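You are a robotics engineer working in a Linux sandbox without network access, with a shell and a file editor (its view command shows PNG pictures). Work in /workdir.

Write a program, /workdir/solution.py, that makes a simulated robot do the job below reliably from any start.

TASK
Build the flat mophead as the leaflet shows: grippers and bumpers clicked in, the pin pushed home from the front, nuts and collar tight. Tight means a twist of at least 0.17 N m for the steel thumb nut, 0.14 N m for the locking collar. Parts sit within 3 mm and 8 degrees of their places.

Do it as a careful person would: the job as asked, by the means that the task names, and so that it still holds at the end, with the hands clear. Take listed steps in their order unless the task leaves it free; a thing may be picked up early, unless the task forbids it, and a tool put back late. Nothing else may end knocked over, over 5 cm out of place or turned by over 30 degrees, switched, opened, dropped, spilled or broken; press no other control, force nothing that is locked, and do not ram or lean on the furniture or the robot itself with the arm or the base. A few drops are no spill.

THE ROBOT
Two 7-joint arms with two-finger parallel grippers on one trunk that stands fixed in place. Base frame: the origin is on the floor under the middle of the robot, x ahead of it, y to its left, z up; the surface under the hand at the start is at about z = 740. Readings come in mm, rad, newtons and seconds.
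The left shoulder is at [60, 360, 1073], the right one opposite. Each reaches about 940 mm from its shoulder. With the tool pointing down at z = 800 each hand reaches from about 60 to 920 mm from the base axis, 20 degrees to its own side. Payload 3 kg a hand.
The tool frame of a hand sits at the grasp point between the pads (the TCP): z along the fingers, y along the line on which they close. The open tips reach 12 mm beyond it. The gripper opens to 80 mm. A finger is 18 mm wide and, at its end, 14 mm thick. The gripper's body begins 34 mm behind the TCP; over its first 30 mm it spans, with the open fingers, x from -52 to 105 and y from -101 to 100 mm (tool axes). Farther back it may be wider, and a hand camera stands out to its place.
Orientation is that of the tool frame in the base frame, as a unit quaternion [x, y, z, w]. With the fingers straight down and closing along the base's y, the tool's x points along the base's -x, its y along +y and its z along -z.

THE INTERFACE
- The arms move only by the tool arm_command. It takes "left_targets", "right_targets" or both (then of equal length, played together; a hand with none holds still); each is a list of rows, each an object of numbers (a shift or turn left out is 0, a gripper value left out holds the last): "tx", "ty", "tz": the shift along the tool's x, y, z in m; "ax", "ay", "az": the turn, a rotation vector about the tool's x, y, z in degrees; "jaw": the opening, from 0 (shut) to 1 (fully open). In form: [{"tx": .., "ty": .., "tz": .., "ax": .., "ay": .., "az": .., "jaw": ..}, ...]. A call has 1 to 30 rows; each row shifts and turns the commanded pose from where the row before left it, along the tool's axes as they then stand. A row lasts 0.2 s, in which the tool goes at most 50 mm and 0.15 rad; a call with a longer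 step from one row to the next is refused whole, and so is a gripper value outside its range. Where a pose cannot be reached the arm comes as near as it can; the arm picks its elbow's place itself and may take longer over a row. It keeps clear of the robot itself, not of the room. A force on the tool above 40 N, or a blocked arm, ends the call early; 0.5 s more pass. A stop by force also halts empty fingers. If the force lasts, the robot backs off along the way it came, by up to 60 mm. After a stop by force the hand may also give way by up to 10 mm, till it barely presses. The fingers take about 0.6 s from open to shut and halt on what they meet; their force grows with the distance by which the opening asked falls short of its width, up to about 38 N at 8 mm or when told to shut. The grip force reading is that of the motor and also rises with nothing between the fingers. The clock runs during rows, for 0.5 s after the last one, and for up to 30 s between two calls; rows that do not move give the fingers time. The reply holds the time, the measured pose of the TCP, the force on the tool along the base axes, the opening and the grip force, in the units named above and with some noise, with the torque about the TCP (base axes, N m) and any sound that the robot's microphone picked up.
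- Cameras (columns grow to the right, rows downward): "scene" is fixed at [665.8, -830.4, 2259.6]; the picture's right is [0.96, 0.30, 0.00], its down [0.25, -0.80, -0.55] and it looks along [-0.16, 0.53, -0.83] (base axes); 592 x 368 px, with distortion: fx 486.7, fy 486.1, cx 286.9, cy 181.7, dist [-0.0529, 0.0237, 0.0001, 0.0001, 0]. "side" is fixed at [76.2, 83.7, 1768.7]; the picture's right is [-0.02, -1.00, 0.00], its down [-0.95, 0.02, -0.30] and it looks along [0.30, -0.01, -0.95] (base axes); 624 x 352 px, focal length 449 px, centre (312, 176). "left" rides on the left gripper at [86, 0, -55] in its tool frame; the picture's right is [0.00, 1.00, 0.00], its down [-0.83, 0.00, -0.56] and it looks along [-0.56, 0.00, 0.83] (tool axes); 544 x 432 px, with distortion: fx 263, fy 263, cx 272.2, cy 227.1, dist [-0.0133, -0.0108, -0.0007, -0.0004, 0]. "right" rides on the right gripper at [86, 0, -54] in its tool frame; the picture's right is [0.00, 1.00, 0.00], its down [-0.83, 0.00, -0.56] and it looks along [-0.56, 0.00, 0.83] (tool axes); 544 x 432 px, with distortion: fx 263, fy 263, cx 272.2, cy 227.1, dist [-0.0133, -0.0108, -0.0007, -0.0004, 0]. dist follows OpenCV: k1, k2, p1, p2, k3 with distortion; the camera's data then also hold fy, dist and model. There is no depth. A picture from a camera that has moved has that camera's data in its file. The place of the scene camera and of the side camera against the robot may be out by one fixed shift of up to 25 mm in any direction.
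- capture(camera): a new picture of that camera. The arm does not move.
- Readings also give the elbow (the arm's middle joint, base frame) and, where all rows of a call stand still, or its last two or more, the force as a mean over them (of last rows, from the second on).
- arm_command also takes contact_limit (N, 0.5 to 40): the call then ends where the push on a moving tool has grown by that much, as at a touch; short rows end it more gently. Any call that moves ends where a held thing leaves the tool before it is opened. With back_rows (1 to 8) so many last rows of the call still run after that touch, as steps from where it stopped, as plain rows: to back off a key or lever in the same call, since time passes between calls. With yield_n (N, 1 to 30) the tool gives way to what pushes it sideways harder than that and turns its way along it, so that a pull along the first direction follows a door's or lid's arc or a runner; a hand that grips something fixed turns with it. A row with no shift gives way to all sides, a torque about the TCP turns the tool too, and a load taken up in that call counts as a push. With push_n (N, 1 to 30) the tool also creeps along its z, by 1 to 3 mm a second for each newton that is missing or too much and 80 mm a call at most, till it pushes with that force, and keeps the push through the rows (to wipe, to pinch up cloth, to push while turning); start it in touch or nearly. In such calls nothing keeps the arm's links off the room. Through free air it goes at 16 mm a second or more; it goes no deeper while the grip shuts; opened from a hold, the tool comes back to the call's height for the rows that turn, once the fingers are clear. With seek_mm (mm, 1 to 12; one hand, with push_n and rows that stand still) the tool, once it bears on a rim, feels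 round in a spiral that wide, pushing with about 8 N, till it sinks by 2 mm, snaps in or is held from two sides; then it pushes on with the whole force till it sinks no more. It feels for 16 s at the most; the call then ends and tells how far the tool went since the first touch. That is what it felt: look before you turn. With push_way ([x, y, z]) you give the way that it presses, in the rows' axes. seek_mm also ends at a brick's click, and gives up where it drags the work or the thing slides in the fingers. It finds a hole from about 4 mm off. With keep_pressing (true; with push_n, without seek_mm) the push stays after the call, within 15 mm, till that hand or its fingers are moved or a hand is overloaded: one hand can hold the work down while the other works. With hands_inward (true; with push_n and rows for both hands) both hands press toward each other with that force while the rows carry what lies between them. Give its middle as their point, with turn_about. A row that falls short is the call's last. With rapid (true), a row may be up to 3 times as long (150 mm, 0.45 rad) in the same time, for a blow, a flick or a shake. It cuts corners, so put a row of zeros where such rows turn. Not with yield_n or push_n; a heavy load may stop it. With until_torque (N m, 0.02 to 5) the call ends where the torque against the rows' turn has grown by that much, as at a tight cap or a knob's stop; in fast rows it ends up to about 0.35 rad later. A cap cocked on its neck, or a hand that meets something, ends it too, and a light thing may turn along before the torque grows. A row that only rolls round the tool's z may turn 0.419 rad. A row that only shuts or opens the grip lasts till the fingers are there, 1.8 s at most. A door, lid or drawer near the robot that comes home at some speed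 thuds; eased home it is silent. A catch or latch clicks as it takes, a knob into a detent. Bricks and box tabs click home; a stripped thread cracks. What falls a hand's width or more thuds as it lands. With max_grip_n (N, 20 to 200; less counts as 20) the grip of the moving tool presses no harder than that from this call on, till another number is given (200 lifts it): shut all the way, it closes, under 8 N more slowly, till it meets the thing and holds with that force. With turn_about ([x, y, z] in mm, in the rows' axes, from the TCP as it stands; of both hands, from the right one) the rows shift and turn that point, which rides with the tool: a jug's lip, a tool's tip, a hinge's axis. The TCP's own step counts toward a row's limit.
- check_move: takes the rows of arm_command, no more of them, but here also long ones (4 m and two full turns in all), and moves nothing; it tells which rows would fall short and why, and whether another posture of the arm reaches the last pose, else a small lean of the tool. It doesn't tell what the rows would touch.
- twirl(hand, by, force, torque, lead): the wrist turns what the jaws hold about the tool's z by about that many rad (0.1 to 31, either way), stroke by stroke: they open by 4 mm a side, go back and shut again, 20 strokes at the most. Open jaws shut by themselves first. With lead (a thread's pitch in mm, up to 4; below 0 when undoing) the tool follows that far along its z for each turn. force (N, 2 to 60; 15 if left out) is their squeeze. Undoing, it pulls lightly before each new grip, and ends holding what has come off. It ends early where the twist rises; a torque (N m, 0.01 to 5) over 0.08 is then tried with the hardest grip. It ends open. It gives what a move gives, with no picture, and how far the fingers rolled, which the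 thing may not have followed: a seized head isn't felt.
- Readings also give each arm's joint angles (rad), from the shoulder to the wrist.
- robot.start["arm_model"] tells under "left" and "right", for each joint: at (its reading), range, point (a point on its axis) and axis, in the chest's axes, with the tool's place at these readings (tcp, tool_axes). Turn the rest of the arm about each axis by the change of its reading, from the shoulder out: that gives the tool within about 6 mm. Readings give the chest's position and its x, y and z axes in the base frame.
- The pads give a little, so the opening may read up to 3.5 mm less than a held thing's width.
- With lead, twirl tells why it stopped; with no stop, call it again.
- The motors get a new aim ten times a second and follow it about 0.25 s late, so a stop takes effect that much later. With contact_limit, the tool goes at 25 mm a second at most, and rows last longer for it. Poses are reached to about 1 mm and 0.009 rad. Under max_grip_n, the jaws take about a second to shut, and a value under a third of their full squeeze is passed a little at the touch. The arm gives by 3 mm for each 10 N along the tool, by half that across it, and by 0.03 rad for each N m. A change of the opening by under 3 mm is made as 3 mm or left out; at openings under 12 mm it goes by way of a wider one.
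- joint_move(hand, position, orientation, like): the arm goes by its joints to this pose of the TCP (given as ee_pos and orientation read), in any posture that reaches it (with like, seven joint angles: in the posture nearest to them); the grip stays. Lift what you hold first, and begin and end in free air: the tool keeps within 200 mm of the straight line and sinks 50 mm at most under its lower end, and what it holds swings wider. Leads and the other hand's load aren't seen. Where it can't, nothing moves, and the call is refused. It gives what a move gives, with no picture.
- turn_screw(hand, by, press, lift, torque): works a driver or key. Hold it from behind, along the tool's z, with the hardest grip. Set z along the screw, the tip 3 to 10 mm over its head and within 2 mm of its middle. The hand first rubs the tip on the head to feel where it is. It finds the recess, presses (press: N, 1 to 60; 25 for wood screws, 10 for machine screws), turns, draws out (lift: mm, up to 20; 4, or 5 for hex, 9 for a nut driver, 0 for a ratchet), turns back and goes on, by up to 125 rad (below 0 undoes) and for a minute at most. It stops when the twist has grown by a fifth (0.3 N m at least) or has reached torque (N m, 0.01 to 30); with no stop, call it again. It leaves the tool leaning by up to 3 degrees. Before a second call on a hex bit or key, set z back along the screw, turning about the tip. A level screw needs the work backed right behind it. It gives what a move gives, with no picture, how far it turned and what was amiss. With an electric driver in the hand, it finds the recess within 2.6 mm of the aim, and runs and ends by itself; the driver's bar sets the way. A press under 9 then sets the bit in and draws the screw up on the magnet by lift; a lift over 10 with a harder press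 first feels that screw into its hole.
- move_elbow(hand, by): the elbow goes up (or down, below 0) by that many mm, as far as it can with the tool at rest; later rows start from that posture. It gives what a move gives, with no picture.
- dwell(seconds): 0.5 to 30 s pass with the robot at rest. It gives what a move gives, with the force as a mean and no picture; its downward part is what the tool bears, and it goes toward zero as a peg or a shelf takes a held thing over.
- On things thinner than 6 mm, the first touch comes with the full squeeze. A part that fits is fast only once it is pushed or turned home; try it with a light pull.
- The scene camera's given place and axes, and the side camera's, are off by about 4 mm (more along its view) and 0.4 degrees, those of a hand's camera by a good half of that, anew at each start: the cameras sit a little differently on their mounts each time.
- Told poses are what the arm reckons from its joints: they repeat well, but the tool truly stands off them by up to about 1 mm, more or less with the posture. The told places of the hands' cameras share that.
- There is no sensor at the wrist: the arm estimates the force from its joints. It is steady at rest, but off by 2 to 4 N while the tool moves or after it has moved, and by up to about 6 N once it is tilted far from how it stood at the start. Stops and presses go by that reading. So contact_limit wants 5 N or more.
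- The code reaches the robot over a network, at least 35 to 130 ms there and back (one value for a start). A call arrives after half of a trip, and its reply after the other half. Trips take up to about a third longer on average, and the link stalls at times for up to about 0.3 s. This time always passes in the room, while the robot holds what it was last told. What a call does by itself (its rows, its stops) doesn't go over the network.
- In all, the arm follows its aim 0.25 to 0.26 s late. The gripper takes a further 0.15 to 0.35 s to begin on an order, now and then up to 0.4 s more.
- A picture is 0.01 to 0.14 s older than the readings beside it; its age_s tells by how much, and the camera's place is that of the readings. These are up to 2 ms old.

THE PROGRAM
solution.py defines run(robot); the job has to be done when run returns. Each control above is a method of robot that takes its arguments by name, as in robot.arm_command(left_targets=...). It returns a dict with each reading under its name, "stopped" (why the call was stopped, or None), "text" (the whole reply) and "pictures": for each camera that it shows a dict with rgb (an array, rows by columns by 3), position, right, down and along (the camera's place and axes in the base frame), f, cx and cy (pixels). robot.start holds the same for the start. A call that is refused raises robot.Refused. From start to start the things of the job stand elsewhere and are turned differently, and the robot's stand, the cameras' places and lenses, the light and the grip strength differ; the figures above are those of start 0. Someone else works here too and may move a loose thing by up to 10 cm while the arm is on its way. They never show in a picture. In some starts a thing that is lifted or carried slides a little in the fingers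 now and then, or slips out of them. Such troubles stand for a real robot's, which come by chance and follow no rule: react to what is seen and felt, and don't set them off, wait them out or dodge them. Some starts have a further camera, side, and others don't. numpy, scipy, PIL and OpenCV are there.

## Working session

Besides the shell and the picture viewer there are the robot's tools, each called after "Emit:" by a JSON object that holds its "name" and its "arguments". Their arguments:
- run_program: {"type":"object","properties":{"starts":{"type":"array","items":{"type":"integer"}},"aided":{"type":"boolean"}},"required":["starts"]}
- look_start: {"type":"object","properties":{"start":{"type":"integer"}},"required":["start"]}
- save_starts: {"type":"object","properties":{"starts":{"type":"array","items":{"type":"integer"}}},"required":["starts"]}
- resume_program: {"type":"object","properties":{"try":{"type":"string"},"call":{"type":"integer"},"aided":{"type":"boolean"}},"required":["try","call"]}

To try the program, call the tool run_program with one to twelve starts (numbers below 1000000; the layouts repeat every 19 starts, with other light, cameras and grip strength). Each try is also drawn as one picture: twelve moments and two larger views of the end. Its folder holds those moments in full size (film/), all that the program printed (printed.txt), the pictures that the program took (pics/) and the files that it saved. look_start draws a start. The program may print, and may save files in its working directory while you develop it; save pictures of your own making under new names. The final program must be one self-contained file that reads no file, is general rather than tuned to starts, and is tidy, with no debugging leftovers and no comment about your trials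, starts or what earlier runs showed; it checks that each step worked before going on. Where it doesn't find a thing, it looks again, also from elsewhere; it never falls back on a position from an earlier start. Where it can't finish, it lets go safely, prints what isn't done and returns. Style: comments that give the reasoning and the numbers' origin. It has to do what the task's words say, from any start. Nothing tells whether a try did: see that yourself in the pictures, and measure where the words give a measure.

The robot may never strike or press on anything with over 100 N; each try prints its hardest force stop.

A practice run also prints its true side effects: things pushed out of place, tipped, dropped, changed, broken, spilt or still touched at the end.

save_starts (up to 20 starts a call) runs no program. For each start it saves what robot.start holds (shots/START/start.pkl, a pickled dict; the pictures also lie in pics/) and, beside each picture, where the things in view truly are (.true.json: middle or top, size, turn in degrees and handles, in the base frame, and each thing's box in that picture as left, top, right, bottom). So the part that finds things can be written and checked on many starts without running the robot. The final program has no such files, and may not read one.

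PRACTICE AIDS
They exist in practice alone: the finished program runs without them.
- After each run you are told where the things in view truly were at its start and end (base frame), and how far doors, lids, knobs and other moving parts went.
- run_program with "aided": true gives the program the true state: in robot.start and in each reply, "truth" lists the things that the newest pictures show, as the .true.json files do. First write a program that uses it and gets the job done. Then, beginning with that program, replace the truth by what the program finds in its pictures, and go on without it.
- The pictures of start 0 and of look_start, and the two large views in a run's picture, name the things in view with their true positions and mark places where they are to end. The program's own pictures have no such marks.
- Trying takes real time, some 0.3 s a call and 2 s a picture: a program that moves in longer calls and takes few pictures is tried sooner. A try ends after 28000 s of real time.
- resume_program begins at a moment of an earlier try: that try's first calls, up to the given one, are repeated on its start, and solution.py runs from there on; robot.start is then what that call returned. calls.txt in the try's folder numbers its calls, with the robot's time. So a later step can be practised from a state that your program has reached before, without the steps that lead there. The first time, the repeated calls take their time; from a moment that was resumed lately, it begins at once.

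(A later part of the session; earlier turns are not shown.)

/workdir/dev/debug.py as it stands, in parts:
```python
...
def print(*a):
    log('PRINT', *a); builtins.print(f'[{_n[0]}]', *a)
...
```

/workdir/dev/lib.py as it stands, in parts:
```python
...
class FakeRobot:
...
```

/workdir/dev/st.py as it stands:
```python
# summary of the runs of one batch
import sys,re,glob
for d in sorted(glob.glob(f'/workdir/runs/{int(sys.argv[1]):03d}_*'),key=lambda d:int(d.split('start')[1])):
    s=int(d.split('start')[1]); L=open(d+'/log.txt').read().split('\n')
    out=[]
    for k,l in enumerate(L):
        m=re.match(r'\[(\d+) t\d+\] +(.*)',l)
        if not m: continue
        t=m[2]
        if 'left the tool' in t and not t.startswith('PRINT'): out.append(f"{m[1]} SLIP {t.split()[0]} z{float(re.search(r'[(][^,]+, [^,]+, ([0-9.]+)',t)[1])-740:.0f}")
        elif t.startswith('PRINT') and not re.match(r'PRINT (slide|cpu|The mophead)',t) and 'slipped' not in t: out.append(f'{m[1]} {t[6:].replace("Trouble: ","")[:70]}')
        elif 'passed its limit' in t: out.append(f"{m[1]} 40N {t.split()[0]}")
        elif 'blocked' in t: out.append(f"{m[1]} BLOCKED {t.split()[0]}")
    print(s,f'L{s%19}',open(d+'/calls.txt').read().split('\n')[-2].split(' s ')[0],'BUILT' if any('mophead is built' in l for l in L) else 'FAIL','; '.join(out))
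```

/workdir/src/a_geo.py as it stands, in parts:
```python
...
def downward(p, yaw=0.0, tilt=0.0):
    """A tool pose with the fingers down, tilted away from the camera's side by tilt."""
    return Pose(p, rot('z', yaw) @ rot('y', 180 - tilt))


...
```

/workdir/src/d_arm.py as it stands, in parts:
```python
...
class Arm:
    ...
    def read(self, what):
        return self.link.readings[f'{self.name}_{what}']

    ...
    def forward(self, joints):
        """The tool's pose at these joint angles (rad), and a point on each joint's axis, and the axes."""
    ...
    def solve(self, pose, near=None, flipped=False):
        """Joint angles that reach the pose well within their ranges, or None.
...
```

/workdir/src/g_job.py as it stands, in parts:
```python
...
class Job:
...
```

Emit:
{"name": "run_program", "arguments": {"starts": [55,56,57,58,59,60,61,62,63,64,65,66], "aided": true}}

```text
start 55: the program ran to its end; ended at 1075 s after 510 calls; force stops 1, the hardest at 40 N; side effects: none; picture: runs/035_start55/film.png
truly, at the start (base frame, mm): bare mop frame middle [645.0, 10.0, 766.0], turned 91.0 degrees; saddle clamp middle [531.0, -124.0, 748.0], turned 86.0 degrees; saddle clamp middle [796.0, -1.0, 748.0], turned 72.0 degrees; swivel fork middle [816.0, 177.0, 762.0], turned 103.0 degrees; pole socket middle [501.0, -206.0, 788.0], turned 89.0 degrees; pivot pin middle [510.0, -9.0, 751.0], turned -98.0 degrees; cloth gripper middle [505.0, 218.0, 747.0], turned 55.0 degrees; cloth gripper middle [566.0, 331.0, 747.0], turned -117.0 degrees; cloth gripper middle [681.0, 334.0, 747.0], turned 4.0 degrees; cloth gripper middle [741.0, 236.0, 747.0], turned 61.0 degrees; end bumper middle [799.0, 303.0, 748.0], turned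 113.0 degrees; steel thumb nut middle [593.0, -225.0, 747.0], turned 53.0 degrees; end bumper middle [781.0, -291.0, 748.0], turned -113.0 degrees; steel thumb nut middle [507.0, -306.0, 747.0], turned 95.0 degrees; locking collar middle [764.0, -79.0, 751.0], turned 72.0 degrees; socket stand middle [670.0, -280.0, 751.0], turned -90.0 degrees
truly, at the end (base frame, mm): bare mop frame middle [647.0, 18.0, 766.0], turned 93.0 degrees; saddle clamp middle [645.0, 69.0, 766.0], turned 93.0 degrees; saddle clamp middle [649.0, -34.0, 766.0], turned -87.0 degrees; swivel fork middle [647.0, 19.0, 772.0], turned 93.0 degrees; pole socket middle [647.0, 19.0, 816.0], turned 93.0 degrees; pivot pin middle [639.0, 18.0, 784.0], turned -87.0 degrees; cloth gripper middle [617.0, 141.0, 758.0], turned 74.0 degrees; cloth gripper middle [676.0, -104.0, 758.0], turned -115.0 degrees; cloth gripper middle [665.0, 143.0, 758.0], turned 3.0 degrees; cloth gripper middle [628.0, -107.0, 758.0], turned 94.0 degrees; end bumper middle [638.0, 194.0, 758.0], turned 93.0 degrees; steel thumb nut middle [644.0, 82.0, 781.0], turned -7.0 degrees; end bumper middle [655.0, -158.0, 758.0], turned -87.0 degrees; steel thumb nut middle [649.0, -46.0, 781.0], turned 124.0 degrees; locking collar middle [647.0, 19.0, 857.0], turned 105.0 degrees; socket stand middle [670.0, -280.0, 751.0], turned -90.0 degrees
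[510] The mophead is built.
[510] cpu 43 pics 108

start 56: the program ran to its end; ended at 1122 s after 516 calls; force stops 0; side effects: none; picture: runs/035_start56/film.png
truly, at the start (base frame, mm): bare mop frame middle [658.0, 20.0, 766.0], turned -90.0 degrees; saddle clamp middle [669.0, 409.0, 748.0], turned 143.0 degrees; saddle clamp middle [803.0, -17.0, 748.0], turned 153.0 degrees; swivel fork middle [765.0, 134.0, 762.0], turned -47.0 degrees; pole socket middle [685.0, -362.0, 788.0], turned -117.0 degrees; pivot pin middle [559.0, -81.0, 747.0], turned 51.0 degrees; cloth gripper middle [524.0, 339.0, 747.0], turned -173.0 degrees; cloth gripper middle [544.0, 225.0, 747.0], turned 59.0 degrees; cloth gripper middle [699.0, 271.0, 747.0], turned 108.0 degrees; cloth gripper middle [768.0, 230.0, 747.0], turned 67.0 degrees; end bumper middle [741.0, 329.0, 748.0], turned -95.0 degrees; steel thumb nut middle [604.0, -218.0, 747.0], turned 57.0 degrees; end bumper middle [750.0, -214.0, 748.0], turned -96.0 degrees; steel thumb nut middle [548.0, -317.0, 747.0], turned 62.0 degrees; locking collar middle [804.0, -84.0, 751.0], turned -108.0 degrees; socket stand middle [670.0, -280.0, 751.0], turned -90.0 degrees
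truly, at the end (base frame, mm): bare mop frame middle [659.0, 14.0, 766.0], turned -90.0 degrees; saddle clamp middle [659.0, 66.0, 766.0], turned 90.0 degrees; saddle clamp middle [660.0, -36.0, 766.0], turned -90.0 degrees; swivel fork middle [659.0, 15.0, 772.0], turned -90.0 degrees; pole socket middle [660.0, 15.0, 816.0], turned -90.0 degrees; pivot pin middle [652.0, 14.0, 784.0], turned -89.0 degrees; cloth gripper middle [635.0, 138.0, 758.0], turned -173.0 degrees; cloth gripper middle [683.0, 139.0, 758.0], turned 72.0 degrees; cloth gripper middle [683.0, -109.0, 758.0], turned 123.0 degrees; cloth gripper middle [635.0, -110.0, 758.0], turned 81.0 degrees; end bumper middle [659.0, 190.0, 758.0], turned -90.0 degrees; steel thumb nut middle [659.0, 78.0, 781.0], turned 29.0 degrees; end bumper middle [659.0, -162.0, 758.0], turned -90.0 degrees; steel thumb nut middle [659.0, -50.0, 781.0], turned 90.0 degrees; locking collar middle [660.0, 15.0, 857.0], turned -49.0 degrees; socket stand middle [670.0, -280.0, 751.0], turned -90.0 degrees
[240] Trouble: the thumb nut has slipped from the fingers.
[434] slide pin [ 0.9   0.81 -0.97] [-0.26  0.02  0.12]
[516] The mophead is built.
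[516] cpu 48 pics 115

start 57: the program ran to its end; ended at 1206 s after 591 calls; force stops 1, the hardest at 40 N; side effects: none; picture: runs/035_start57/film.png
truly, at the start (base frame, mm): bare mop frame middle [453.0, 61.0, 766.0], turned -91.0 degrees; saddle clamp middle [315.0, 389.0, 748.0], turned 39.0 degrees; saddle clamp middle [305.0, 249.0, 748.0], turned 17.0 degrees; swivel fork middle [318.0, 138.0, 762.0], turned -41.0 degrees; pole socket middle [361.0, -133.0, 788.0], turned 131.0 degrees; pivot pin middle [331.0, -73.0, 747.0], turned 109.0 degrees; cloth gripper middle [394.0, 444.0, 747.0], turned 74.0 degrees; cloth gripper middle [376.0, 315.0, 747.0], turned 101.0 degrees; cloth gripper middle [312.0, 329.0, 747.0], turned -178.0 degrees; cloth gripper middle [458.0, 347.0, 747.0], turned 117.0 degrees; end bumper middle [553.0, 332.0, 748.0], turned 123.0 degrees; steel thumb nut middle [402.0, -190.0, 747.0], turned 62.0 degrees; end bumper middle [586.0, -251.0, 748.0], turned -95.0 degrees; steel thumb nut middle [468.0, -308.0, 747.0], turned -82.0 degrees; locking collar middle [545.0, -37.0, 751.0], turned 72.0 degrees; leaflet middle [743.0, 25.0, 873.0], turned -90.0 degrees
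truly, at the end (base frame, mm): bare mop frame middle [451.0, 60.0, 766.0], turned -91.0 degrees; saddle clamp middle [452.0, 112.0, 766.0], turned 89.0 degrees; saddle clamp middle [451.0, 8.0, 766.0], turned -91.0 degrees; swivel fork middle [451.0, 60.0, 772.0], turned -91.0 degrees; pole socket middle [451.0, 60.0, 816.0], turned 89.0 degrees; pivot pin middle [444.0, 60.0, 784.0], turned -91.0 degrees; cloth gripper middle [429.0, 184.0, 758.0], turned 58.0 degrees; cloth gripper middle [425.0, -64.0, 758.0], turned 25.0 degrees; cloth gripper middle [473.0, -65.0, 758.0], turned 93.0 degrees; cloth gripper middle [477.0, 183.0, 757.0], turned 116.0 degrees; end bumper middle [453.0, 236.0, 758.0], turned 89.0 degrees; steel thumb nut middle [452.0, 124.0, 781.0], turned 150.0 degrees; end bumper middle [449.0, -116.0, 758.0], turned 89.0 degrees; steel thumb nut middle [450.0, -4.0, 781.0], turned -72.0 degrees; locking collar middle [451.0, 60.0, 857.0], turned 26.0 degrees; socket stand middle [470.0, -230.0, 751.0], turned -90.0 degrees
[156] slide bumper [-0.08 -0.09  1.55] [ 0.01 -0.35  0.04]
[248] slide nut [ 0.6   0.06 -0.22] [ 0.03 -5.51 -0.  ]
[399] Trouble: the left hand was held up: out of reach.
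[402] Trouble: the left hand was held up: out of reach.
[405] Trouble: the left hand was held up: out of reach.
[408] Trouble: the left hand was held up: out of reach.
[459] Trouble: the left hand was held up: out of reach.
[591] The mophead is built.
[591] cpu 65 pics 132

start 58: the program ran to its end; ended at 1213 s after 560 calls; force stops 1, the hardest at 40 N; side effects: none; picture: runs/035_start58/film.png
truly, at the start (base frame, mm): bare mop frame middle [564.0, -13.0, 766.0], turned -80.0 degrees; saddle clamp middle [403.0, 116.0, 748.0], turned -91.0 degrees; saddle clamp middle [683.0, -328.0, 748.0], turned -177.0 degrees; swivel fork middle [685.0, 156.0, 762.0], turned -111.0 degrees; pole socket middle [686.0, -14.0, 788.0], turned 33.0 degrees; pivot pin middle [412.0, 16.0, 751.0], turned -63.0 degrees; cloth gripper middle [495.0, 369.0, 747.0], turned 111.0 degrees; cloth gripper middle [485.0, 285.0, 747.0], turned 95.0 degrees; cloth gripper middle [424.0, 294.0, 747.0], turned 120.0 degrees; cloth gripper middle [591.0, 229.0, 747.0], turned 71.0 degrees; end bumper middle [666.0, 285.0, 748.0], turned 172.0 degrees; steel thumb nut middle [462.0, -249.0, 747.0], turned 126.0 degrees; end bumper middle [753.0, -246.0, 748.0], turned -2.0 degrees; steel thumb nut middle [394.0, -254.0, 747.0], turned -25.0 degrees; locking collar middle [680.0, -82.0, 751.0], turned 96.0 degrees; socket stand middle [570.0, -280.0, 751.0], turned -90.0 degrees
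truly, at the end (base frame, mm): bare mop frame middle [562.0, -10.0, 766.0], turned -79.0 degrees; saddle clamp middle [572.0, -61.0, 766.0], turned -79.0 degrees; saddle clamp middle [552.0, 41.0, 766.0], turned 101.0 degrees; swivel fork middle [563.0, -11.0, 772.0], turned -79.0 degrees; pole socket middle [563.0, -11.0, 816.0], turned -79.0 degrees; pivot pin middle [555.0, -12.0, 784.0], turned -80.0 degrees; cloth gripper middle [515.0, 107.0, 757.0], turned 122.0 degrees; cloth gripper middle [609.0, -128.0, 757.0], turned 24.0 degrees; cloth gripper middle [562.0, -137.0, 758.0], turned 57.0 degrees; cloth gripper middle [562.0, 116.0, 758.0], turned 98.0 degrees; end bumper middle [529.0, 162.0, 758.0], turned -79.0 degrees; steel thumb nut middle [574.0, -73.0, 781.0], turned 121.0 degrees; end bumper middle [595.0, -183.0, 758.0], turned -79.0 degrees; steel thumb nut middle [550.0, 52.0, 781.0], turned 9.0 degrees; locking collar middle [563.0, -11.0, 857.0], turned 31.0 degrees; socket stand middle [570.0, -280.0, 751.0], turned -90.0 degrees
[389] Trouble: the socket has slipped from the fingers.
[393] slide socket [ 0.04 -0.02  4.22] [ 0.42 -0.59 -0.08]
[394] Trouble: the free spot is taken.
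[397] slide socket [0.1  0.03 1.27] [ 0.14 -0.23 -0.07]
[398] Trouble: the free spot is taken.
[403] slide socket [-0.35 -0.06  1.76] [0.01 0.85 0.  ]
[404] Trouble: the free spot is taken.
[477] slide pin [0.35 0.02 0.41] [-0.43 -4.93  0.34]
[560] The mophead is built.
[560] cpu 48 pics 119

start 59: the program ran to its end; ended at 1153 s after 536 calls; force stops 0; side effects: none; picture: runs/035_start59/film.png
truly, at the start (base frame, mm): bare mop frame middle [550.0, 40.0, 766.0], turned -95.0 degrees; saddle clamp middle [657.0, 34.0, 748.0], turned 179.0 degrees; saddle clamp middle [439.0, 187.0, 748.0], turned -173.0 degrees; swivel fork middle [732.0, 433.0, 762.0], turned 161.0 degrees; pole socket middle [504.0, -379.0, 788.0], turned 18.0 degrees; pivot pin middle [429.0, -13.0, 748.0], turned 40.0 degrees; cloth gripper middle [602.0, 413.0, 747.0], turned 100.0 degrees; cloth gripper middle [468.0, 366.0, 747.0], turned 102.0 degrees; cloth gripper middle [449.0, 312.0, 747.0], turned 65.0 degrees; cloth gripper middle [532.0, 368.0, 747.0], turned 83.0 degrees; end bumper middle [680.0, 298.0, 748.0], turned 93.0 degrees; steel thumb nut middle [478.0, -198.0, 747.0], turned 55.0 degrees; end bumper middle [679.0, -251.0, 748.0], turned -113.0 degrees; steel thumb nut middle [417.0, -291.0, 747.0], turned 124.0 degrees; locking collar middle [655.0, -75.0, 751.0], turned 88.0 degrees; pin rest middle [426.0, 5.0, 747.0], turned -98.0 degrees
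truly, at the end (base frame, mm): bare mop frame middle [552.0, 44.0, 766.0], turned -95.0 degrees; saddle clamp middle [557.0, 95.0, 766.0], turned 85.0 degrees; saddle clamp middle [547.0, -7.0, 766.0], turned -95.0 degrees; swivel fork middle [552.0, 44.0, 772.0], turned 85.0 degrees; pole socket middle [552.0, 44.0, 816.0], turned 85.0 degrees; pivot pin middle [545.0, 45.0, 784.0], turned -95.0 degrees; cloth gripper middle [540.0, 170.0, 758.0], turned 95.0 degrees; cloth gripper middle [517.0, -77.0, 758.0], turned 112.0 degrees; cloth gripper middle [564.0, -82.0, 758.0], turned 57.0 degrees; cloth gripper middle [588.0, 165.0, 758.0], turned 78.0 degrees; end bumper middle [569.0, 219.0, 758.0], turned 85.0 degrees; steel thumb nut middle [546.0, -20.0, 781.0], turned 63.0 degrees; end bumper middle [536.0, -131.0, 758.0], turned -95.0 degrees; steel thumb nut middle [558.0, 108.0, 781.0], turned 159.0 degrees; locking collar middle [552.0, 44.0, 857.0], turned 83.0 degrees; socket stand middle [570.0, -230.0, 751.0], turned -90.0 degrees
[246] slide nut [ 0.45  0.07 -0.03] [ 0.11 -5.12 -0.  ]
[298] Trouble: the thumb nut is not where it was.
[465] slide pin [-2.43  0.1   1.5 ] [-0.07 -0.55  0.05]
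[536] The mophead is built.
[536] cpu 51 pics 117

start 60: the program ran to its end; ended at 1105 s after 516 calls; force stops 2, the hardest at 40 N; side effects: none; picture: runs/035_start60/film.png
truly, at the start (base frame, mm): bare mop frame middle [519.0, 4.0, 766.0], turned -94.0 degrees; saddle clamp middle [660.0, 43.0, 748.0], turned 8.0 degrees; saddle clamp middle [426.0, -296.0, 748.0], turned 72.0 degrees; swivel fork middle [633.0, 207.0, 762.0], turned 26.0 degrees; pole socket middle [389.0, -149.0, 788.0], turned 42.0 degrees; pivot pin middle [403.0, 126.0, 751.0], turned -66.0 degrees; cloth gripper middle [403.0, 226.0, 747.0], turned 74.0 degrees; cloth gripper middle [397.0, 314.0, 747.0], turned 78.0 degrees; cloth gripper middle [592.0, 325.0, 747.0], turned 121.0 degrees; cloth gripper middle [469.0, 248.0, 747.0], turned 87.0 degrees; end bumper middle [644.0, 267.0, 748.0], turned -92.0 degrees; steel thumb nut middle [427.0, -215.0, 747.0], turned 110.0 degrees; end bumper middle [645.0, -206.0, 748.0], turned -45.0 degrees; steel thumb nut middle [535.0, -360.0, 747.0], turned -32.0 degrees; locking collar middle [675.0, -44.0, 751.0], turned 82.0 degrees; pin rest middle [402.0, 126.0, 747.0], turned -66.0 degrees
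truly, at the end (base frame, mm): bare mop frame middle [517.0, 3.0, 766.0], turned -93.0 degrees; saddle clamp middle [514.0, -49.0, 766.0], turned -93.0 degrees; saddle clamp middle [519.0, 55.0, 766.0], turned 86.0 degrees; swivel fork middle [517.0, 3.0, 772.0], turned -93.0 degrees; pole socket middle [517.0, 3.0, 816.0], turned 87.0 degrees; pivot pin middle [510.0, 4.0, 784.0], turned -93.0 degrees; cloth gripper middle [486.0, -119.0, 758.0], turned -4.0 degrees; cloth gripper middle [533.0, -122.0, 758.0], turned 90.0 degrees; cloth gripper middle [548.0, 126.0, 758.0], turned 115.0 degrees; cloth gripper middle [500.0, 128.0, 758.0], turned 84.0 degrees; end bumper middle [527.0, 179.0, 758.0], turned -93.0 degrees; steel thumb nut middle [520.0, 67.0, 781.0], turned 88.0 degrees; end bumper middle [506.0, -173.0, 758.0], turned 87.0 degrees; steel thumb nut middle [513.0, -61.0, 781.0], turned -7.0 degrees; locking collar middle [517.0, 3.0, 857.0], turned 19.0 degrees; socket stand middle [520.0, -280.0, 751.0], turned -90.0 degrees
[25] Trouble: the cloth gripper is not where it was.
[340] slide nut [-0.06 -0.03  0.02] [ 0.07 -5.16  0.  ]
[516] The mophead is built.
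[516] cpu 58 pics 114

start 61: the program ran to its end; ended at 1042 s after 488 calls; force stops 0; side effects: none; picture: runs/035_start61/film.png
truly, at the start (base frame, mm): bare mop frame middle [610.0, 23.0, 766.0], turned -89.0 degrees; saddle clamp middle [456.0, 106.0, 748.0], turned 41.0 degrees; saddle clamp middle [482.0, -134.0, 748.0], turned 78.0 degrees; swivel fork middle [746.0, 56.0, 762.0], turned -29.0 degrees; pole socket middle [583.0, -206.0, 788.0], turned 163.0 degrees; pivot pin middle [478.0, -54.0, 747.0], turned 78.0 degrees; cloth gripper middle [509.0, 205.0, 747.0], turned -133.0 degrees; cloth gripper middle [545.0, 271.0, 747.0], turned 99.0 degrees; cloth gripper middle [627.0, 359.0, 747.0], turned -82.0 degrees; cloth gripper middle [605.0, 276.0, 747.0], turned 89.0 degrees; end bumper middle [712.0, 330.0, 748.0], turned -57.0 degrees; steel thumb nut middle [491.0, -210.0, 747.0], turned 117.0 degrees; end bumper middle [726.0, -226.0, 748.0], turned -69.0 degrees; steel thumb nut middle [443.0, -264.0, 747.0], turned -156.0 degrees; locking collar middle [750.0, -105.0, 751.0], turned -65.0 degrees; socket stand middle [620.0, -280.0, 751.0], turned -90.0 degrees
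truly, at the end (base frame, mm): bare mop frame middle [610.0, 19.0, 766.0], turned -89.0 degrees; saddle clamp middle [612.0, -33.0, 766.0], turned -89.0 degrees; saddle clamp middle [609.0, 71.0, 766.0], turned 92.0 degrees; swivel fork middle [610.0, 19.0, 772.0], turned -89.0 degrees; pole socket middle [610.0, 19.0, 816.0], turned -89.0 degrees; pivot pin middle [603.0, 19.0, 784.0], turned -89.0 degrees; cloth gripper middle [583.0, 142.0, 758.0], turned -117.0 degrees; cloth gripper middle [637.0, -105.0, 757.0], turned 25.0 degrees; cloth gripper middle [631.0, 143.0, 758.0], turned -83.0 degrees; cloth gripper middle [589.0, -106.0, 758.0], turned 90.0 degrees; end bumper middle [606.0, 195.0, 758.0], turned -89.0 degrees; steel thumb nut middle [611.0, -45.0, 781.0], turned 148.0 degrees; end bumper middle [614.0, -157.0, 758.0], turned 92.0 degrees; steel thumb nut middle [608.0, 83.0, 781.0], turned -142.0 degrees; locking collar middle [610.0, 19.0, 857.0], turned -19.0 degrees; socket stand middle [620.0, -280.0, 751.0], turned -90.0 degrees
[488] The mophead is built.
[488] cpu 42 pics 104

start 62: the program ran to its end; ended at 1072 s after 501 calls; force stops 0; side effects: none; picture: runs/035_start62/film.png
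truly, at the start (base frame, mm): bare mop frame middle [613.0, 61.0, 766.0], turned -92.0 degrees; saddle clamp middle [468.0, 412.0, 748.0], turned 139.0 degrees; saddle clamp middle [481.0, -280.0, 748.0], turned -17.0 degrees; swivel fork middle [732.0, 227.0, 762.0], turned -8.0 degrees; pole socket middle [733.0, -129.0, 788.0], turned -104.0 degrees; pivot pin middle [511.0, 119.0, 751.0], turned -91.0 degrees; cloth gripper middle [461.0, 290.0, 747.0], turned -166.0 degrees; cloth gripper middle [447.0, 228.0, 747.0], turned 109.0 degrees; cloth gripper middle [675.0, 404.0, 747.0], turned -99.0 degrees; cloth gripper middle [516.0, 206.0, 747.0], turned 125.0 degrees; end bumper middle [708.0, 312.0, 748.0], turned -79.0 degrees; steel thumb nut middle [545.0, -191.0, 747.0], turned -27.0 degrees; end bumper middle [732.0, -234.0, 748.0], turned -62.0 degrees; steel thumb nut middle [487.0, -160.0, 747.0], turned 120.0 degrees; locking collar middle [729.0, 28.0, 751.0], turned 80.0 degrees; socket stand middle [620.0, -230.0, 751.0], turned -90.0 degrees
truly, at the end (base frame, mm): bare mop frame middle [605.0, 59.0, 766.0], turned -90.0 degrees; saddle clamp middle [605.0, 110.0, 766.0], turned 90.0 degrees; saddle clamp middle [605.0, 8.0, 766.0], turned -90.0 degrees; swivel fork middle [606.0, 59.0, 772.0], turned -90.0 degrees; pole socket middle [606.0, 59.0, 816.0], turned -91.0 degrees; pivot pin middle [598.0, 59.0, 784.0], turned -92.0 degrees; cloth gripper middle [581.0, -65.0, 758.0], turned -148.0 degrees; cloth gripper middle [629.0, -65.0, 758.0], turned 126.0 degrees; cloth gripper middle [581.0, 183.0, 758.0], turned -99.0 degrees; cloth gripper middle [629.0, 183.0, 758.0], turned 141.0 degrees; end bumper middle [605.0, 235.0, 758.0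], turned -90.0 degrees; steel thumb nut middle [605.0, 123.0, 781.0], turned 0.0 degrees; end bumper middle [605.0, -117.0, 758.0], turned -90.0 degrees; steel thumb nut middle [605.0, -5.0, 781.0], turned 132.0 degrees; locking collar middle [606.0, 59.0, 857.0], turned -27.0 degrees; socket stand middle [620.0, -230.0, 751.0], turned -90.0 degrees
[164] slide bumper [-0.1   0.09  0.56] [ 0.    0.85 -0.15]
[501] The mophead is built.
[501] cpu 48 pics 104

start 63: the program ran to its end; ended at 1099 s after 498 calls; force stops 1, the hardest at 40 N; side effects: none; picture: runs/035_start63/film.png
truly, at the start (base frame, mm): bare mop frame middle [665.0, 126.0, 766.0], turned -81.0 degrees; saddle clamp middle [804.0, 206.0, 748.0], turned 10.0 degrees; saddle clamp middle [576.0, -191.0, 748.0], turned 36.0 degrees; swivel fork middle [531.0, 263.0, 762.0], turned 126.0 degrees; pole socket middle [693.0, -329.0, 788.0], turned -44.0 degrees; pivot pin middle [505.0, 61.0, 747.0], turned -117.0 degrees; cloth gripper middle [543.0, 474.0, 747.0], turned 74.0 degrees; cloth gripper middle [497.0, 387.0, 747.0], turned 54.0 degrees; cloth gripper middle [605.0, 436.0, 747.0], turned 110.0 degrees; cloth gripper middle [651.0, 370.0, 747.0], turned 105.0 degrees; end bumper middle [753.0, 404.0, 748.0], turned -100.0 degrees; steel thumb nut middle [527.0, -74.0, 747.0], turned 88.0 degrees; end bumper middle [784.0, -163.0, 748.0], turned 148.0 degrees; steel thumb nut middle [646.0, -260.0, 747.0], turned -142.0 degrees; locking collar middle [808.0, 91.0, 751.0], turned 113.0 degrees; pin rest middle [542.0, 110.0, 747.0], turned -90.0 degrees
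truly, at the end (base frame, mm): bare mop frame middle [662.0, 130.0, 766.0], turned -82.0 degrees; saddle clamp middle [669.0, 79.0, 766.0], turned -81.0 degrees; saddle clamp middle [656.0, 181.0, 766.0], turned 98.0 degrees; swivel fork middle [663.0, 130.0, 772.0], turned 98.0 degrees; pole socket middle [663.0, 130.0, 816.0], turned -82.0 degrees; pivot pin middle [655.0, 128.0, 784.0], turned -83.0 degrees; cloth gripper middle [622.0, 249.0, 758.0], turned 66.0 degrees; cloth gripper middle [703.0, 10.0, 758.0], turned 62.0 degrees; cloth gripper middle [655.0, 3.0, 758.0], turned 104.0 degrees; cloth gripper middle [669.0, 256.0, 758.0], turned 113.0 degrees; end bumper middle [638.0, 304.0, 758.0], turned -83.0 degrees; steel thumb nut middle [671.0, 66.0, 781.0], turned 90.0 degrees; end bumper middle [686.0, -45.0, 758.0], turned 98.0 degrees; steel thumb nut middle [653.0, 193.0, 781.0], turned -50.0 degrees; locking collar middle [663.0, 130.0, 857.0], turned 61.0 degrees; pin rest middle [542.0, 110.0, 747.0], turned -90.0 degrees
[418] slide pin [-0.85 -1.35  0.86] [ 0.48  0.16 -0.31]
[498] The mophead is built.
[498] cpu 40 pics 104

start 64: the program ran to its end; ended at 1146 s after 566 calls; force stops 0; side effects: none; picture: runs/035_start64/film.png
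truly, at the start (base frame, mm): bare mop frame middle [645.0, 38.0, 766.0], turned -88.0 degrees; saddle clamp middle [740.0, 368.0, 748.0], turned -129.0 degrees; saddle clamp middle [785.0, -39.0, 748.0], turned 58.0 degrees; swivel fork middle [751.0, 112.0, 762.0], turned -93.0 degrees; pole socket middle [524.0, -431.0, 788.0], turned -64.0 degrees; pivot pin middle [533.0, -103.0, 747.0], turned -117.0 degrees; cloth gripper middle [548.0, 337.0, 747.0], turned 65.0 degrees; cloth gripper middle [496.0, 179.0, 747.0], turned 54.0 degrees; cloth gripper middle [505.0, 249.0, 747.0], turned 8.0 degrees; cloth gripper middle [675.0, 315.0, 747.0], turned 107.0 degrees; end bumper middle [765.0, 205.0, 748.0], turned -109.0 degrees; steel thumb nut middle [579.0, -200.0, 747.0], turned -43.0 degrees; end bumper middle [827.0, -245.0, 748.0], turned 31.0 degrees; steel thumb nut middle [645.0, -215.0, 747.0], turned 129.0 degrees; locking collar middle [735.0, -190.0, 751.0], turned -78.0 degrees; socket stand middle [670.0, -280.0, 751.0], turned -90.0 degrees
truly, at the end (base frame, mm): bare mop frame middle [646.0, 32.0, 766.0], turned -88.0 degrees; saddle clamp middle [648.0, -20.0, 766.0], turned -88.0 degrees; saddle clamp middle [644.0, 84.0, 766.0], turned 92.0 degrees; swivel fork middle [646.0, 32.0, 772.0], turned -88.0 degrees; pole socket middle [646.0, 32.0, 816.0], turned -88.0 degrees; pivot pin middle [639.0, 31.0, 784.0], turned -87.0 degrees; cloth gripper middle [617.0, 155.0, 758.0], turned 67.0 degrees; cloth gripper middle [627.0, -93.0, 758.0], turned 85.0 degrees; cloth gripper middle [665.0, 157.0, 758.0], turned 26.0 degrees; cloth gripper middle [675.0, -91.0, 758.0], turned 108.0 degrees; end bumper middle [639.0, 208.0, 758.0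], turned -87.0 degrees; steel thumb nut middle [649.0, -32.0, 781.0], turned -29.0 degrees; end bumper middle [653.0, -144.0, 758.0], turned -88.0 degrees; steel thumb nut middle [643.0, 96.0, 781.0], turned 114.0 degrees; locking collar middle [646.0, 32.0, 857.0], turned -91.0 degrees; socket stand middle [670.0, -280.0, 751.0], turned -90.0 degrees
[163] Trouble: the bumper is not where it was.
[432] slide pin [-3.1   1.08  2.32] [-0.28 -4.92  0.75]
[437] Trouble: the pin is not where it was.
[566] The mophead is built.
[566] cpu 63 pics 130

start 65: the program ran to its end; ended at 1186 s after 575 calls; force stops 0; side effects: none; picture: runs/035_start65/film.png
truly, at the start (base frame, mm): bare mop frame middle [615.0, 56.0, 766.0], turned -85.0 degrees; saddle clamp middle [488.0, 155.0, 748.0], turned -80.0 degrees; saddle clamp middle [755.0, 115.0, 748.0], turned -167.0 degrees; swivel fork middle [766.0, 222.0, 762.0], turned 116.0 degrees; pole socket middle [599.0, -389.0, 788.0], turned -129.0 degrees; pivot pin middle [499.0, 1.0, 747.0], turned 129.0 degrees; cloth gripper middle [535.0, 380.0, 747.0], turned 81.0 degrees; cloth gripper middle [473.0, 353.0, 747.0], turned 80.0 degrees; cloth gripper middle [739.0, 408.0, 747.0], turned -18.0 degrees; cloth gripper middle [568.0, 284.0, 747.0], turned 64.0 degrees; end bumper middle [758.0, 351.0, 748.0], turned -79.0 degrees; steel thumb nut middle [462.0, -204.0, 747.0], turned 55.0 degrees; end bumper middle [712.0, -253.0, 748.0], turned -104.0 degrees; steel thumb nut middle [542.0, -241.0, 747.0], turned -119.0 degrees; locking collar middle [747.0, 5.0, 751.0], turned 76.0 degrees; socket stand middle [620.0, -230.0, 751.0], turned -90.0 degrees
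truly, at the end (base frame, mm): bare mop frame middle [619.0, 53.0, 766.0], turned -85.0 degrees; saddle clamp middle [624.0, 1.0, 766.0], turned -85.0 degrees; saddle clamp middle [615.0, 104.0, 766.0], turned 95.0 degrees; swivel fork middle [620.0, 53.0, 772.0], turned 95.0 degrees; pole socket middle [619.0, 53.0, 816.0], turned -85.0 degrees; pivot pin middle [612.0, 52.0, 784.0], turned -85.0 degrees; cloth gripper middle [654.0, -68.0, 758.0], turned 62.0 degrees; cloth gripper middle [606.0, -73.0, 758.0], turned 84.0 degrees; cloth gripper middle [632.0, 179.0, 758.0], turned -12.0 degrees; cloth gripper middle [585.0, 174.0, 757.0], turned 83.0 degrees; end bumper middle [604.0, 228.0, 758.0], turned -85.0 degrees; steel thumb nut middle [625.0, -11.0, 781.0], turned 56.0 degrees; end bumper middle [634.0, -122.0, 758.0], turned -85.0 degrees; steel thumb nut middle [614.0, 117.0, 781.0], turned -87.0 degrees; locking collar middle [619.0, 53.0, 857.0], turned 35.0 degrees; socket stand middle [620.0, -230.0, 751.0], turned -90.0 degrees
[206] Trouble: the clamp is not where it was.
[405] Trouble: the socket has slipped from the fingers.
[409] Trouble: the free spot is taken.
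[413] slide socket [-0.71 -0.01  3.75] [-0.1  -0.19  0.07]
[414] Trouble: the free spot is taken.
[417] slide socket [ 2.04 -0.12 -0.2 ] [-0.32 -3.13  0.04]
[418] Trouble: the free spot is taken.
[495] slide pin [-0.9  -1.3   0.87] [ 0.42  0.1  -0.27]
[575] The mophead is built.
[575] cpu 59 pics 129

start 66: the program ran to its end; ended at 1201 s after 571 calls; force stops 0; side effects: none; picture: runs/035_start66/film.png
truly, at the start (base frame, mm): bare mop frame middle [552.0, 10.0, 766.0], turned -90.0 degrees; saddle clamp middle [411.0, 160.0, 748.0], turned -124.0 degrees; saddle clamp middle [419.0, -56.0, 748.0], turned 9.0 degrees; swivel fork middle [570.0, 420.0, 762.0], turned -28.0 degrees; pole socket middle [449.0, -137.0, 788.0], turned -21.0 degrees; pivot pin middle [426.0, 37.0, 748.0], turned -23.0 degrees; cloth gripper middle [433.0, 345.0, 747.0], turned 63.0 degrees; cloth gripper middle [446.0, 270.0, 747.0], turned 88.0 degrees; cloth gripper middle [498.0, 347.0, 747.0], turned 92.0 degrees; cloth gripper middle [577.0, 257.0, 747.0], turned -10.0 degrees; end bumper middle [663.0, 204.0, 748.0], turned -126.0 degrees; steel thumb nut middle [500.0, -265.0, 747.0], turned 76.0 degrees; end bumper middle [680.0, -290.0, 748.0], turned -68.0 degrees; steel thumb nut middle [453.0, -310.0, 747.0], turned 114.0 degrees; locking collar middle [669.0, -99.0, 751.0], turned -134.0 degrees; pin rest middle [406.0, 60.0, 747.0], turned -83.0 degrees
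truly, at the end (base frame, mm): bare mop frame middle [552.0, 9.0, 766.0], turned -90.0 degrees; saddle clamp middle [552.0, -43.0, 766.0], turned -90.0 degrees; saddle clamp middle [552.0, 60.0, 766.0], turned 90.0 degrees; swivel fork middle [552.0, 10.0, 772.0], turned -90.0 degrees; pole socket middle [552.0, 10.0, 816.0], turned -90.0 degrees; pivot pin middle [545.0, 9.0, 784.0], turned -89.0 degrees; cloth gripper middle [528.0, -115.0, 758.0], turned -33.0 degrees; cloth gripper middle [576.0, -115.0, 758.0], turned 102.0 degrees; cloth gripper middle [528.0, 133.0, 758.0], turned 61.0 degrees; cloth gripper middle [576.0, 133.0, 758.0], turned 6.0 degrees; end bumper middle [552.0, 185.0, 758.0], turned -90.0 degrees; steel thumb nut middle [552.0, -55.0, 781.0], turned 120.0 degrees; end bumper middle [552.0, -167.0, 758.0], turned 90.0 degrees; steel thumb nut middle [552.0, 73.0, 781.0], turned 143.0 degrees; locking collar middle [552.0, 10.0, 857.0], turned -179.0 degrees; socket stand middle [570.0, -280.0, 751.0], turned -90.0 degrees
[155] slide bumper [0.44 0.39 2.34] [-0.11 -2.63 -0.33]
[157] slide bumper [-0.6  -0.3   1.73] [0.17 2.54 0.69]
[390] slide socket [0.54 0.33 0.31] [ 0.07 -1.19  0.51]
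[407] Trouble: the pin is not where it was.
[436] Trouble: the pin is not where it was.
[571] The mophead is built.
[571] cpu 51 pics 130
```

```bash
cd /workdir && python3 dev/st.py 35 | grep -E "40N|SLIP" | cut -c1-120; python3 dev/lg.py 35/57 388 412 '' 200 | cut -c1-190; python3 dev/lg.py 35/57 455 460 '' 200 | cut -c1-190; echo; python3 dev/lg.py 35/58 384 410 '' 200 | cut -c1-150
```

```text
55 L17 510 1075.1 BUILT 417 40N lay<insert_pin
56 L18 516 1121.9 BUILT 240 SLIP take z41
57 L0 591 1205.5 BUILT 138 40N lower<mount; 399 the left hand was held up: out of reach.; 402 the left hand was held up:
58 L1 560 1213.0 BUILT 60 40N lower<mount; 394 the free spot is taken.; 398 the free spot is taken.; 404 the free spot i
60 L3 516 1105.1 BUILT 25 the cloth gripper is not where it was.; 90 40N lower<mount; 140 40N lower<mount
63 L6 498 1098.8 BUILT 148 40N lower<mount
388 lay L 6 {cl: 5} (346.4 -189.3 754.7 -45.6 8.5) F[ 0.5 -0.3 0.8] w13.7 STOP6 touch
389 let_go L 1 (346.4 -189.2 754.6 -45.7 8.4) F[-0.3 -0.5 0.4] w17.6
390 insert_pin L 7 (351.7 -193.5 758.9 -45.0 40.2) F[-0.9 -0.4 -0.9] w17.6
391 FIT refit pin (339.0 -182.7 747.5 130.9 6.8) 0.58 n 110 d [ 0.89 0.62 0.58 0 0.8 -4.11]
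392 insert_pin L 1 (351.1 -194.5 759.1 -45.0 40.2) F[-1.9 0.9 -0.3] w17.6
393 insert_pin L 8 {cl: 5} (350.7 -195.4 755.4 -45.0 40.2) F[-1.4 1. 0.5] w17.6 STOP8 touch
394 insert_pin L 2 (350.6 -195.1 756.3 -45.0 40.2) F[-0.6 0.7 -1.8] w17.6
395 grip L 1 (350.6 -195.1 756.3 -45.0 40.2) F[-0.6 0.7 -1.7] w13.7
396 FIT grip pin (339.3 -181.5 748.8 133.5 7.4) 0.67 n 115 d [ 0.52 -0.96 1.4 0 0.57 2.59]
396 FIT sight_load held (350.1 -195.0 757.3 -44.9 40.1) 0.66 n 121 d [ 0.81 0.04 -0.72 -0.01 -0.07 0 ]
397 insert_pin L 2 (349.9 -194.7 782.8 -45.0 40.2) F[-1.6 0.5 -2.3] w13.7
398 try_routes L 1 (350.2 -194.7 793.7 -45.0 40.2) F[-2.5 0.7 -2.6] w13.7
399 try_routes L 1 (350.1 -194.7 793.7 -45.0 40.2) F[-2.1 0 -2.6] w13.7
399 PRINT Trouble: the left hand was held up: out of reach.
400 stand_clear L 12 {cl: 15} (350.1 -194.7 793.7 -45.0 40.2) F[-2.1 0 -2.5] w13.7
401 try_routes L 2 (350.1 -194.7 793.7 -45.0 40.2) F[-2.2 -0.1 -2.5] w13.7
402 try_routes L 2 (350.1 -194.7 793.7 -45.0 40.2) F[-2.1 -0.1 -2.6] w13.7
402 PRINT Trouble: the left hand was held up: out of reach.
403 stand_clear L 12 {cl: 15} (350.1 -194.7 793.7 -45.0 40.2) F[-2.2 -0.1 -2.6] w13.7
404 try_routes L 2 (350.1 -194.7 793.7 -45.0 40.2) F[-2.1 0 -2.5] w13.7
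405 try_routes L 2 (350.1 -194.7 793.7 -45.0 40.2) F[-2.1 0 -2.5] w13.7
405 PRINT Trouble: the left hand was held up: out of reach.
406 stand_clear L 12 {cl: 15} (350.1 -194.7 793.7 -45.0 40.2) F[-2.1 -0.1 -2.5] w13.7
407 try_routes L 2 (350.1 -194.7 793.7 -45.0 40.2) F[-2.1 -0.1 -2.5] w13.7
408 try_routes L 2 (350.1 -194.7 793.7 -45.0 40.2) F[-2.2 -0.1 -2.5] w13.7
408 PRINT Trouble: the left hand was held up: out of reach.
409 stand_clear L 14 {cl: 6} (350.4 -194.3 755.7 -45.0 40.2) F[-0.7 -0.2 -1.6] w13.7 STOP12 touch
410 let_go L 1 (350.5 -194.4 755.9 -45.0 40.2) F[-0.9 -0.2 -1.4] w23.8
411 stand_clear L 1 (350.4 -194.4 755.9 -45.0 40.2) F[-0.8 -0.2 -1.5] w29.7
412 stand_clear L 2 (350.8 -194.6 793.8 -45.0 39.7) F[-0.5 -0.8 -1.9] w29.7
455 grip L 1 (350.1 -194.1 756.4 -45.0 40.0) F[-1.5 -0.3 -0.7] w13.7
456 FIT grip pin (339.9 -181.2 749.7 134.4 8.1) 0.75 n 112 d [-0.37 -1.35 1.62 0 0.76 1.29]
456 FIT sight_load held (350.1 -193.8 756.9 -45.1 39.9) 0.74 n 117 d [ 0.4 0.04 -0.34 0.01 -0.15 -0.02]
457 insert_pin L 2 (349.8 -193.9 782.4 -45.1 40.0) F[-2.4 0.8 -1.6] w13.7
458 try_routes L 1 (349.9 -194.1 782.6 -45.1 40.0) F[-1.1 1.7 -1.7] w13.7
459 try_routes L 1 (349.9 -194.0 782.6 -45.0 40.0) F[-1. 1.6 -1.7] w13.7
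459 PRINT Trouble: the left hand was held up: out of reach.
460 stand_clear L 11 {cl: 6} (350.1 -194.6 755.8 -45.1 40.0) F[-0.5 0.6 0.4] w13.7 STOP9 touch

384 take L 8 {cl: 8} (686.9 -14.5 812.5 32.9 0.0) F[0.3 0.2 0.6] w44.1
385 grip L 1 (687.2 -14.1 812.5 32.8 0.1) F[0.3 1.2 1.7] w31.8
386 FIT grip socket (685.7 -15.2 740.8 32.7 0.0) 0.88 n 104 d [-1.03 -0.21 0.8 0 0 -0.26]
386 FIT sight_load held (686.8 -14.3 812.4 33.0 0.2) 0.90 n 157 d [-0.05 -0.03 0.04 -0.09 0.05 -0.15]
387 take L 2 (687.1 -14.4 837.8 32.8 0.0) F[0.8 1.6 0.8] w27.3
388 try_routes L J (562.1 -11.8 911.6 -78.2 0.0) F[1. 1.4 0.9] w27.3
389 PRINT Trouble: the socket has slipped from the fingers.
390 stand_clear L 1 {cl: 15} (562.0 -11.9 911.3 -78.2 0.0) F[1.1 1.4 0.9] w27.3
391 try_routes L J (464.9 -36.4 872.2 -89.8 0.3) F[2.4 0.3 1.6] w27.3
392 try_routes L 1 (465.0 -36.2 870.8 -89.7 0.3) F[ 2.4 -0.6 1.1] w27.3
393 FIT sight_load held (465.1 -36.3 866.8 -89.7 0.5) 0.37 n 170 d [ 0.04 -0.02 4.22 0.42 -0.59 -0.08]
393 PRINT slide socket [ 0.04 -0.02 4.22] [ 0.42 -0.59 -0.08]
394 lay L 13 {cl: 8} (466.2 -36.4 836.6 -89.7 0.3) F[-0.6 1. 1.6] w27.3 STOP12 touch
394 PRINT Trouble: the free spot is taken.
395 stand_clear L 3 {cl: 15} (465.5 -36.1 850.1 -89.7 0.2) F[1.5 0.4 1.3] w27.3
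396 try_routes L J (465.0 -111.4 875.7 -90.0 0.9) F[1.1 0.8 0.9] w27.3
397 FIT sight_load held (465.3 -111.5 874.7 -89.9 0.6) 0.44 n 169 d [ 0.1 0.03 1.27 0.14 -0.23 -0.07]
397 PRINT slide socket [0.1 0.03 1.27] [ 0.14 -0.23 -0.07]
398 lay L 14 {cl: 8} (466.6 -112.2 836.8 -90.0 0.9) F[ 0.4 -0.3 1.5] w27.3 STOP12 touch
398 PRINT Trouble: the free spot is taken.
399 stand_clear L 3 {cl: 15} (466.0 -111.8 849.6 -90.0 0.9) F[1.1 0.2 0.7] w27.3
400 try_routes L 1 (465.4 -111.4 869.8 -90.0 0.9) F[1.1 0.2 0.6] w27.3
401 try_routes L J (465.3 -186.1 876.7 -90.0 0.8) F[-0.8 1.7 0.6] w27.3
402 try_routes L 1 (465.4 -186.6 878.0 -90.0 1.4) F[0.2 0.3 0.3] w27.3
403 FIT sight_load held (465.2 -187.1 876.2 -90.0 2.1) 0.43 n 172 d [-0.35 -0.06 1.76 0.01 0.85 0 ]
403 PRINT slide socket [-0.35 -0.06 1.76] [0.01 0.85 0 ]
404 lay L 14 {cl: 8} (464.4 -186.3 836.5 -90.0 0.8) F[-1.1 0.7 2.5] w27.3 STOP12 touch
404 PRINT Trouble: the free spot is taken.
405 stand_clear L 25 {cl: 6} (464.8 -186.7 836.6 -90.0 0.8) F[1.6 0.8 2.8] w27.3 STOP3 touch
406 let_go L 1 (464.8 -186.6 836.5 -90.0 0.8) F[1.4 0.8 2.1] w37.5
407 stand_clear L 1 (464.4 -186.2 836.3 -90.0 0.8) F[1.1 1.3 1.6] w43.5
408 stand_clear L 2 (464.7 -186.0 886.0 -90.0 0.8) F[0.3 1.5 0.2] w43.5
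409 try_routes L J (439.7 370.1 1035.3 0.1 20.1) F[1.7 0.8 1.1] w43.5
410 survey L 1 (440.1 370.0 1035.2 -0.0 20.2) F[1.8 0.8 0.8] w80.1
```

```bash
cd /workdir && python3 dev/lg.py 35/57 370 520 'PLAN|PRINT|insert_pin L J|try_routes L J|grip L' 250 | cut -c1-190 | tail -32; python3 dev/lg.py 35/65 399 405 '' 200 | cut -c1-150; python3 - <<'E'
exec(open('/workdir/dev/lib.py').read())
job=Job(FakeRobot(0)); L,R=job.arms
P=downward((350.1,-194.7,793.7),-45,-40); q=L.solve(P); t,piv,ax=L.forward(q); print(q,piv,t((0,0,-135)),t((89,0,-66)))
E
```

```text
373 PLAN pin (pin (6.9) left grasp (345.2 -67.0 758.2 24.7 0.0) w 13.5 seat (0.0 -14.4 44.0 90.0 0.0) tool (346.5 -188.7 754.5 -44.8 8.9))
385 try_routes L J (346.5 -189.0 814.6 -45.2 8.5) F[-1.2 0.5 -1.1] w13.5
399 PRINT Trouble: the left hand was held up: out of reach.
402 PRINT Trouble: the left hand was held up: out of reach.
405 PRINT Trouble: the left hand was held up: out of reach.
408 PRINT Trouble: the left hand was held up: out of reach.
434 PLAN pin (pin (8.8) left grasp (343.4 -186.0 755.5 -43.0 0.0) w 13.5 seat (0.0 -14.4 44.0 90.0 0.0) tool (345.7 -188.2 754.5 -45.0 0.6))
445 try_routes L J (345.6 -188.5 813.1 -44.7 0.6) F[-1.1 0 -2.7] w13.7
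459 PRINT Trouble: the left hand was held up: out of reach.
482 PLAN pin (pin (8.6) left grasp (343.4 -188.3 755.1 -45.5 0.0) w 13.5 seat (0.0 -14.4 44.0 90.0 0.0) tool (323.0 -157.5 754.5 0.0 0.4))
494 try_routes L J (322.0 -157.3 813.9 -0.2 0.2) F[-0.4 0.9 -1.4] w13.7
509 try_routes L J (358.4 60.4 970.5 180.0 46.3) F[ 1.1 0.8 -1.9] w13.9
399 take R 8 {cl: 8} (597.9 -388.9 811.3 51.6 0.1) F[ 0.5 -0.8 0.1] w43.5
400 grip R 1 (598.0 -388.9 811.5 51.6 0.1) F[ 0.7 -0.7 0.3] w31.6
401 FIT grip socket (597.0 -389.1 739.5 51.1 0.0) 0.91 n 100 d [-0.31 0.29 -0.47 0 0 -0.44]
401 FIT sight_load held (597.4 -389.0 811.0 51.6 0.1) 0.92 n 151 d [-0.22 0.02 0.08 0.04 0.21 0.05]
402 take R 2 (598.0 -388.7 836.8 51.6 0.1) F[ 0.8 -0.9 -1. ] w27.0
403 try_routes R J (615.9 50.5 911.6 95.7 0.4) F[ 0.5 -0.3 -0.4] w26.7
404 try_routes R 1 (614.9 53.4 911.4 95.7 0.1) F[ 0.2 -0.5 -0.3] w26.7
405 PRINT Trouble: the socket has slipped from the fingers.
[1.03 1.09 0.   1.05 0.16 1.68 0.21] [[  59.86  360.02 1073.1 ]
 [  59.86  360.02 1073.1 ]
 [ 203.07  119.36 1219.5 ]
 [ 222.63   86.56 1146.29]
 [ 410.52 -229.16 1007.66]
 [ 410.52 -229.16 1007.66]
 [ 395.5  -240.11  870.36]] [ 411.46 -256.05  897.12] [ 331.89 -176.48  901.47]
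```

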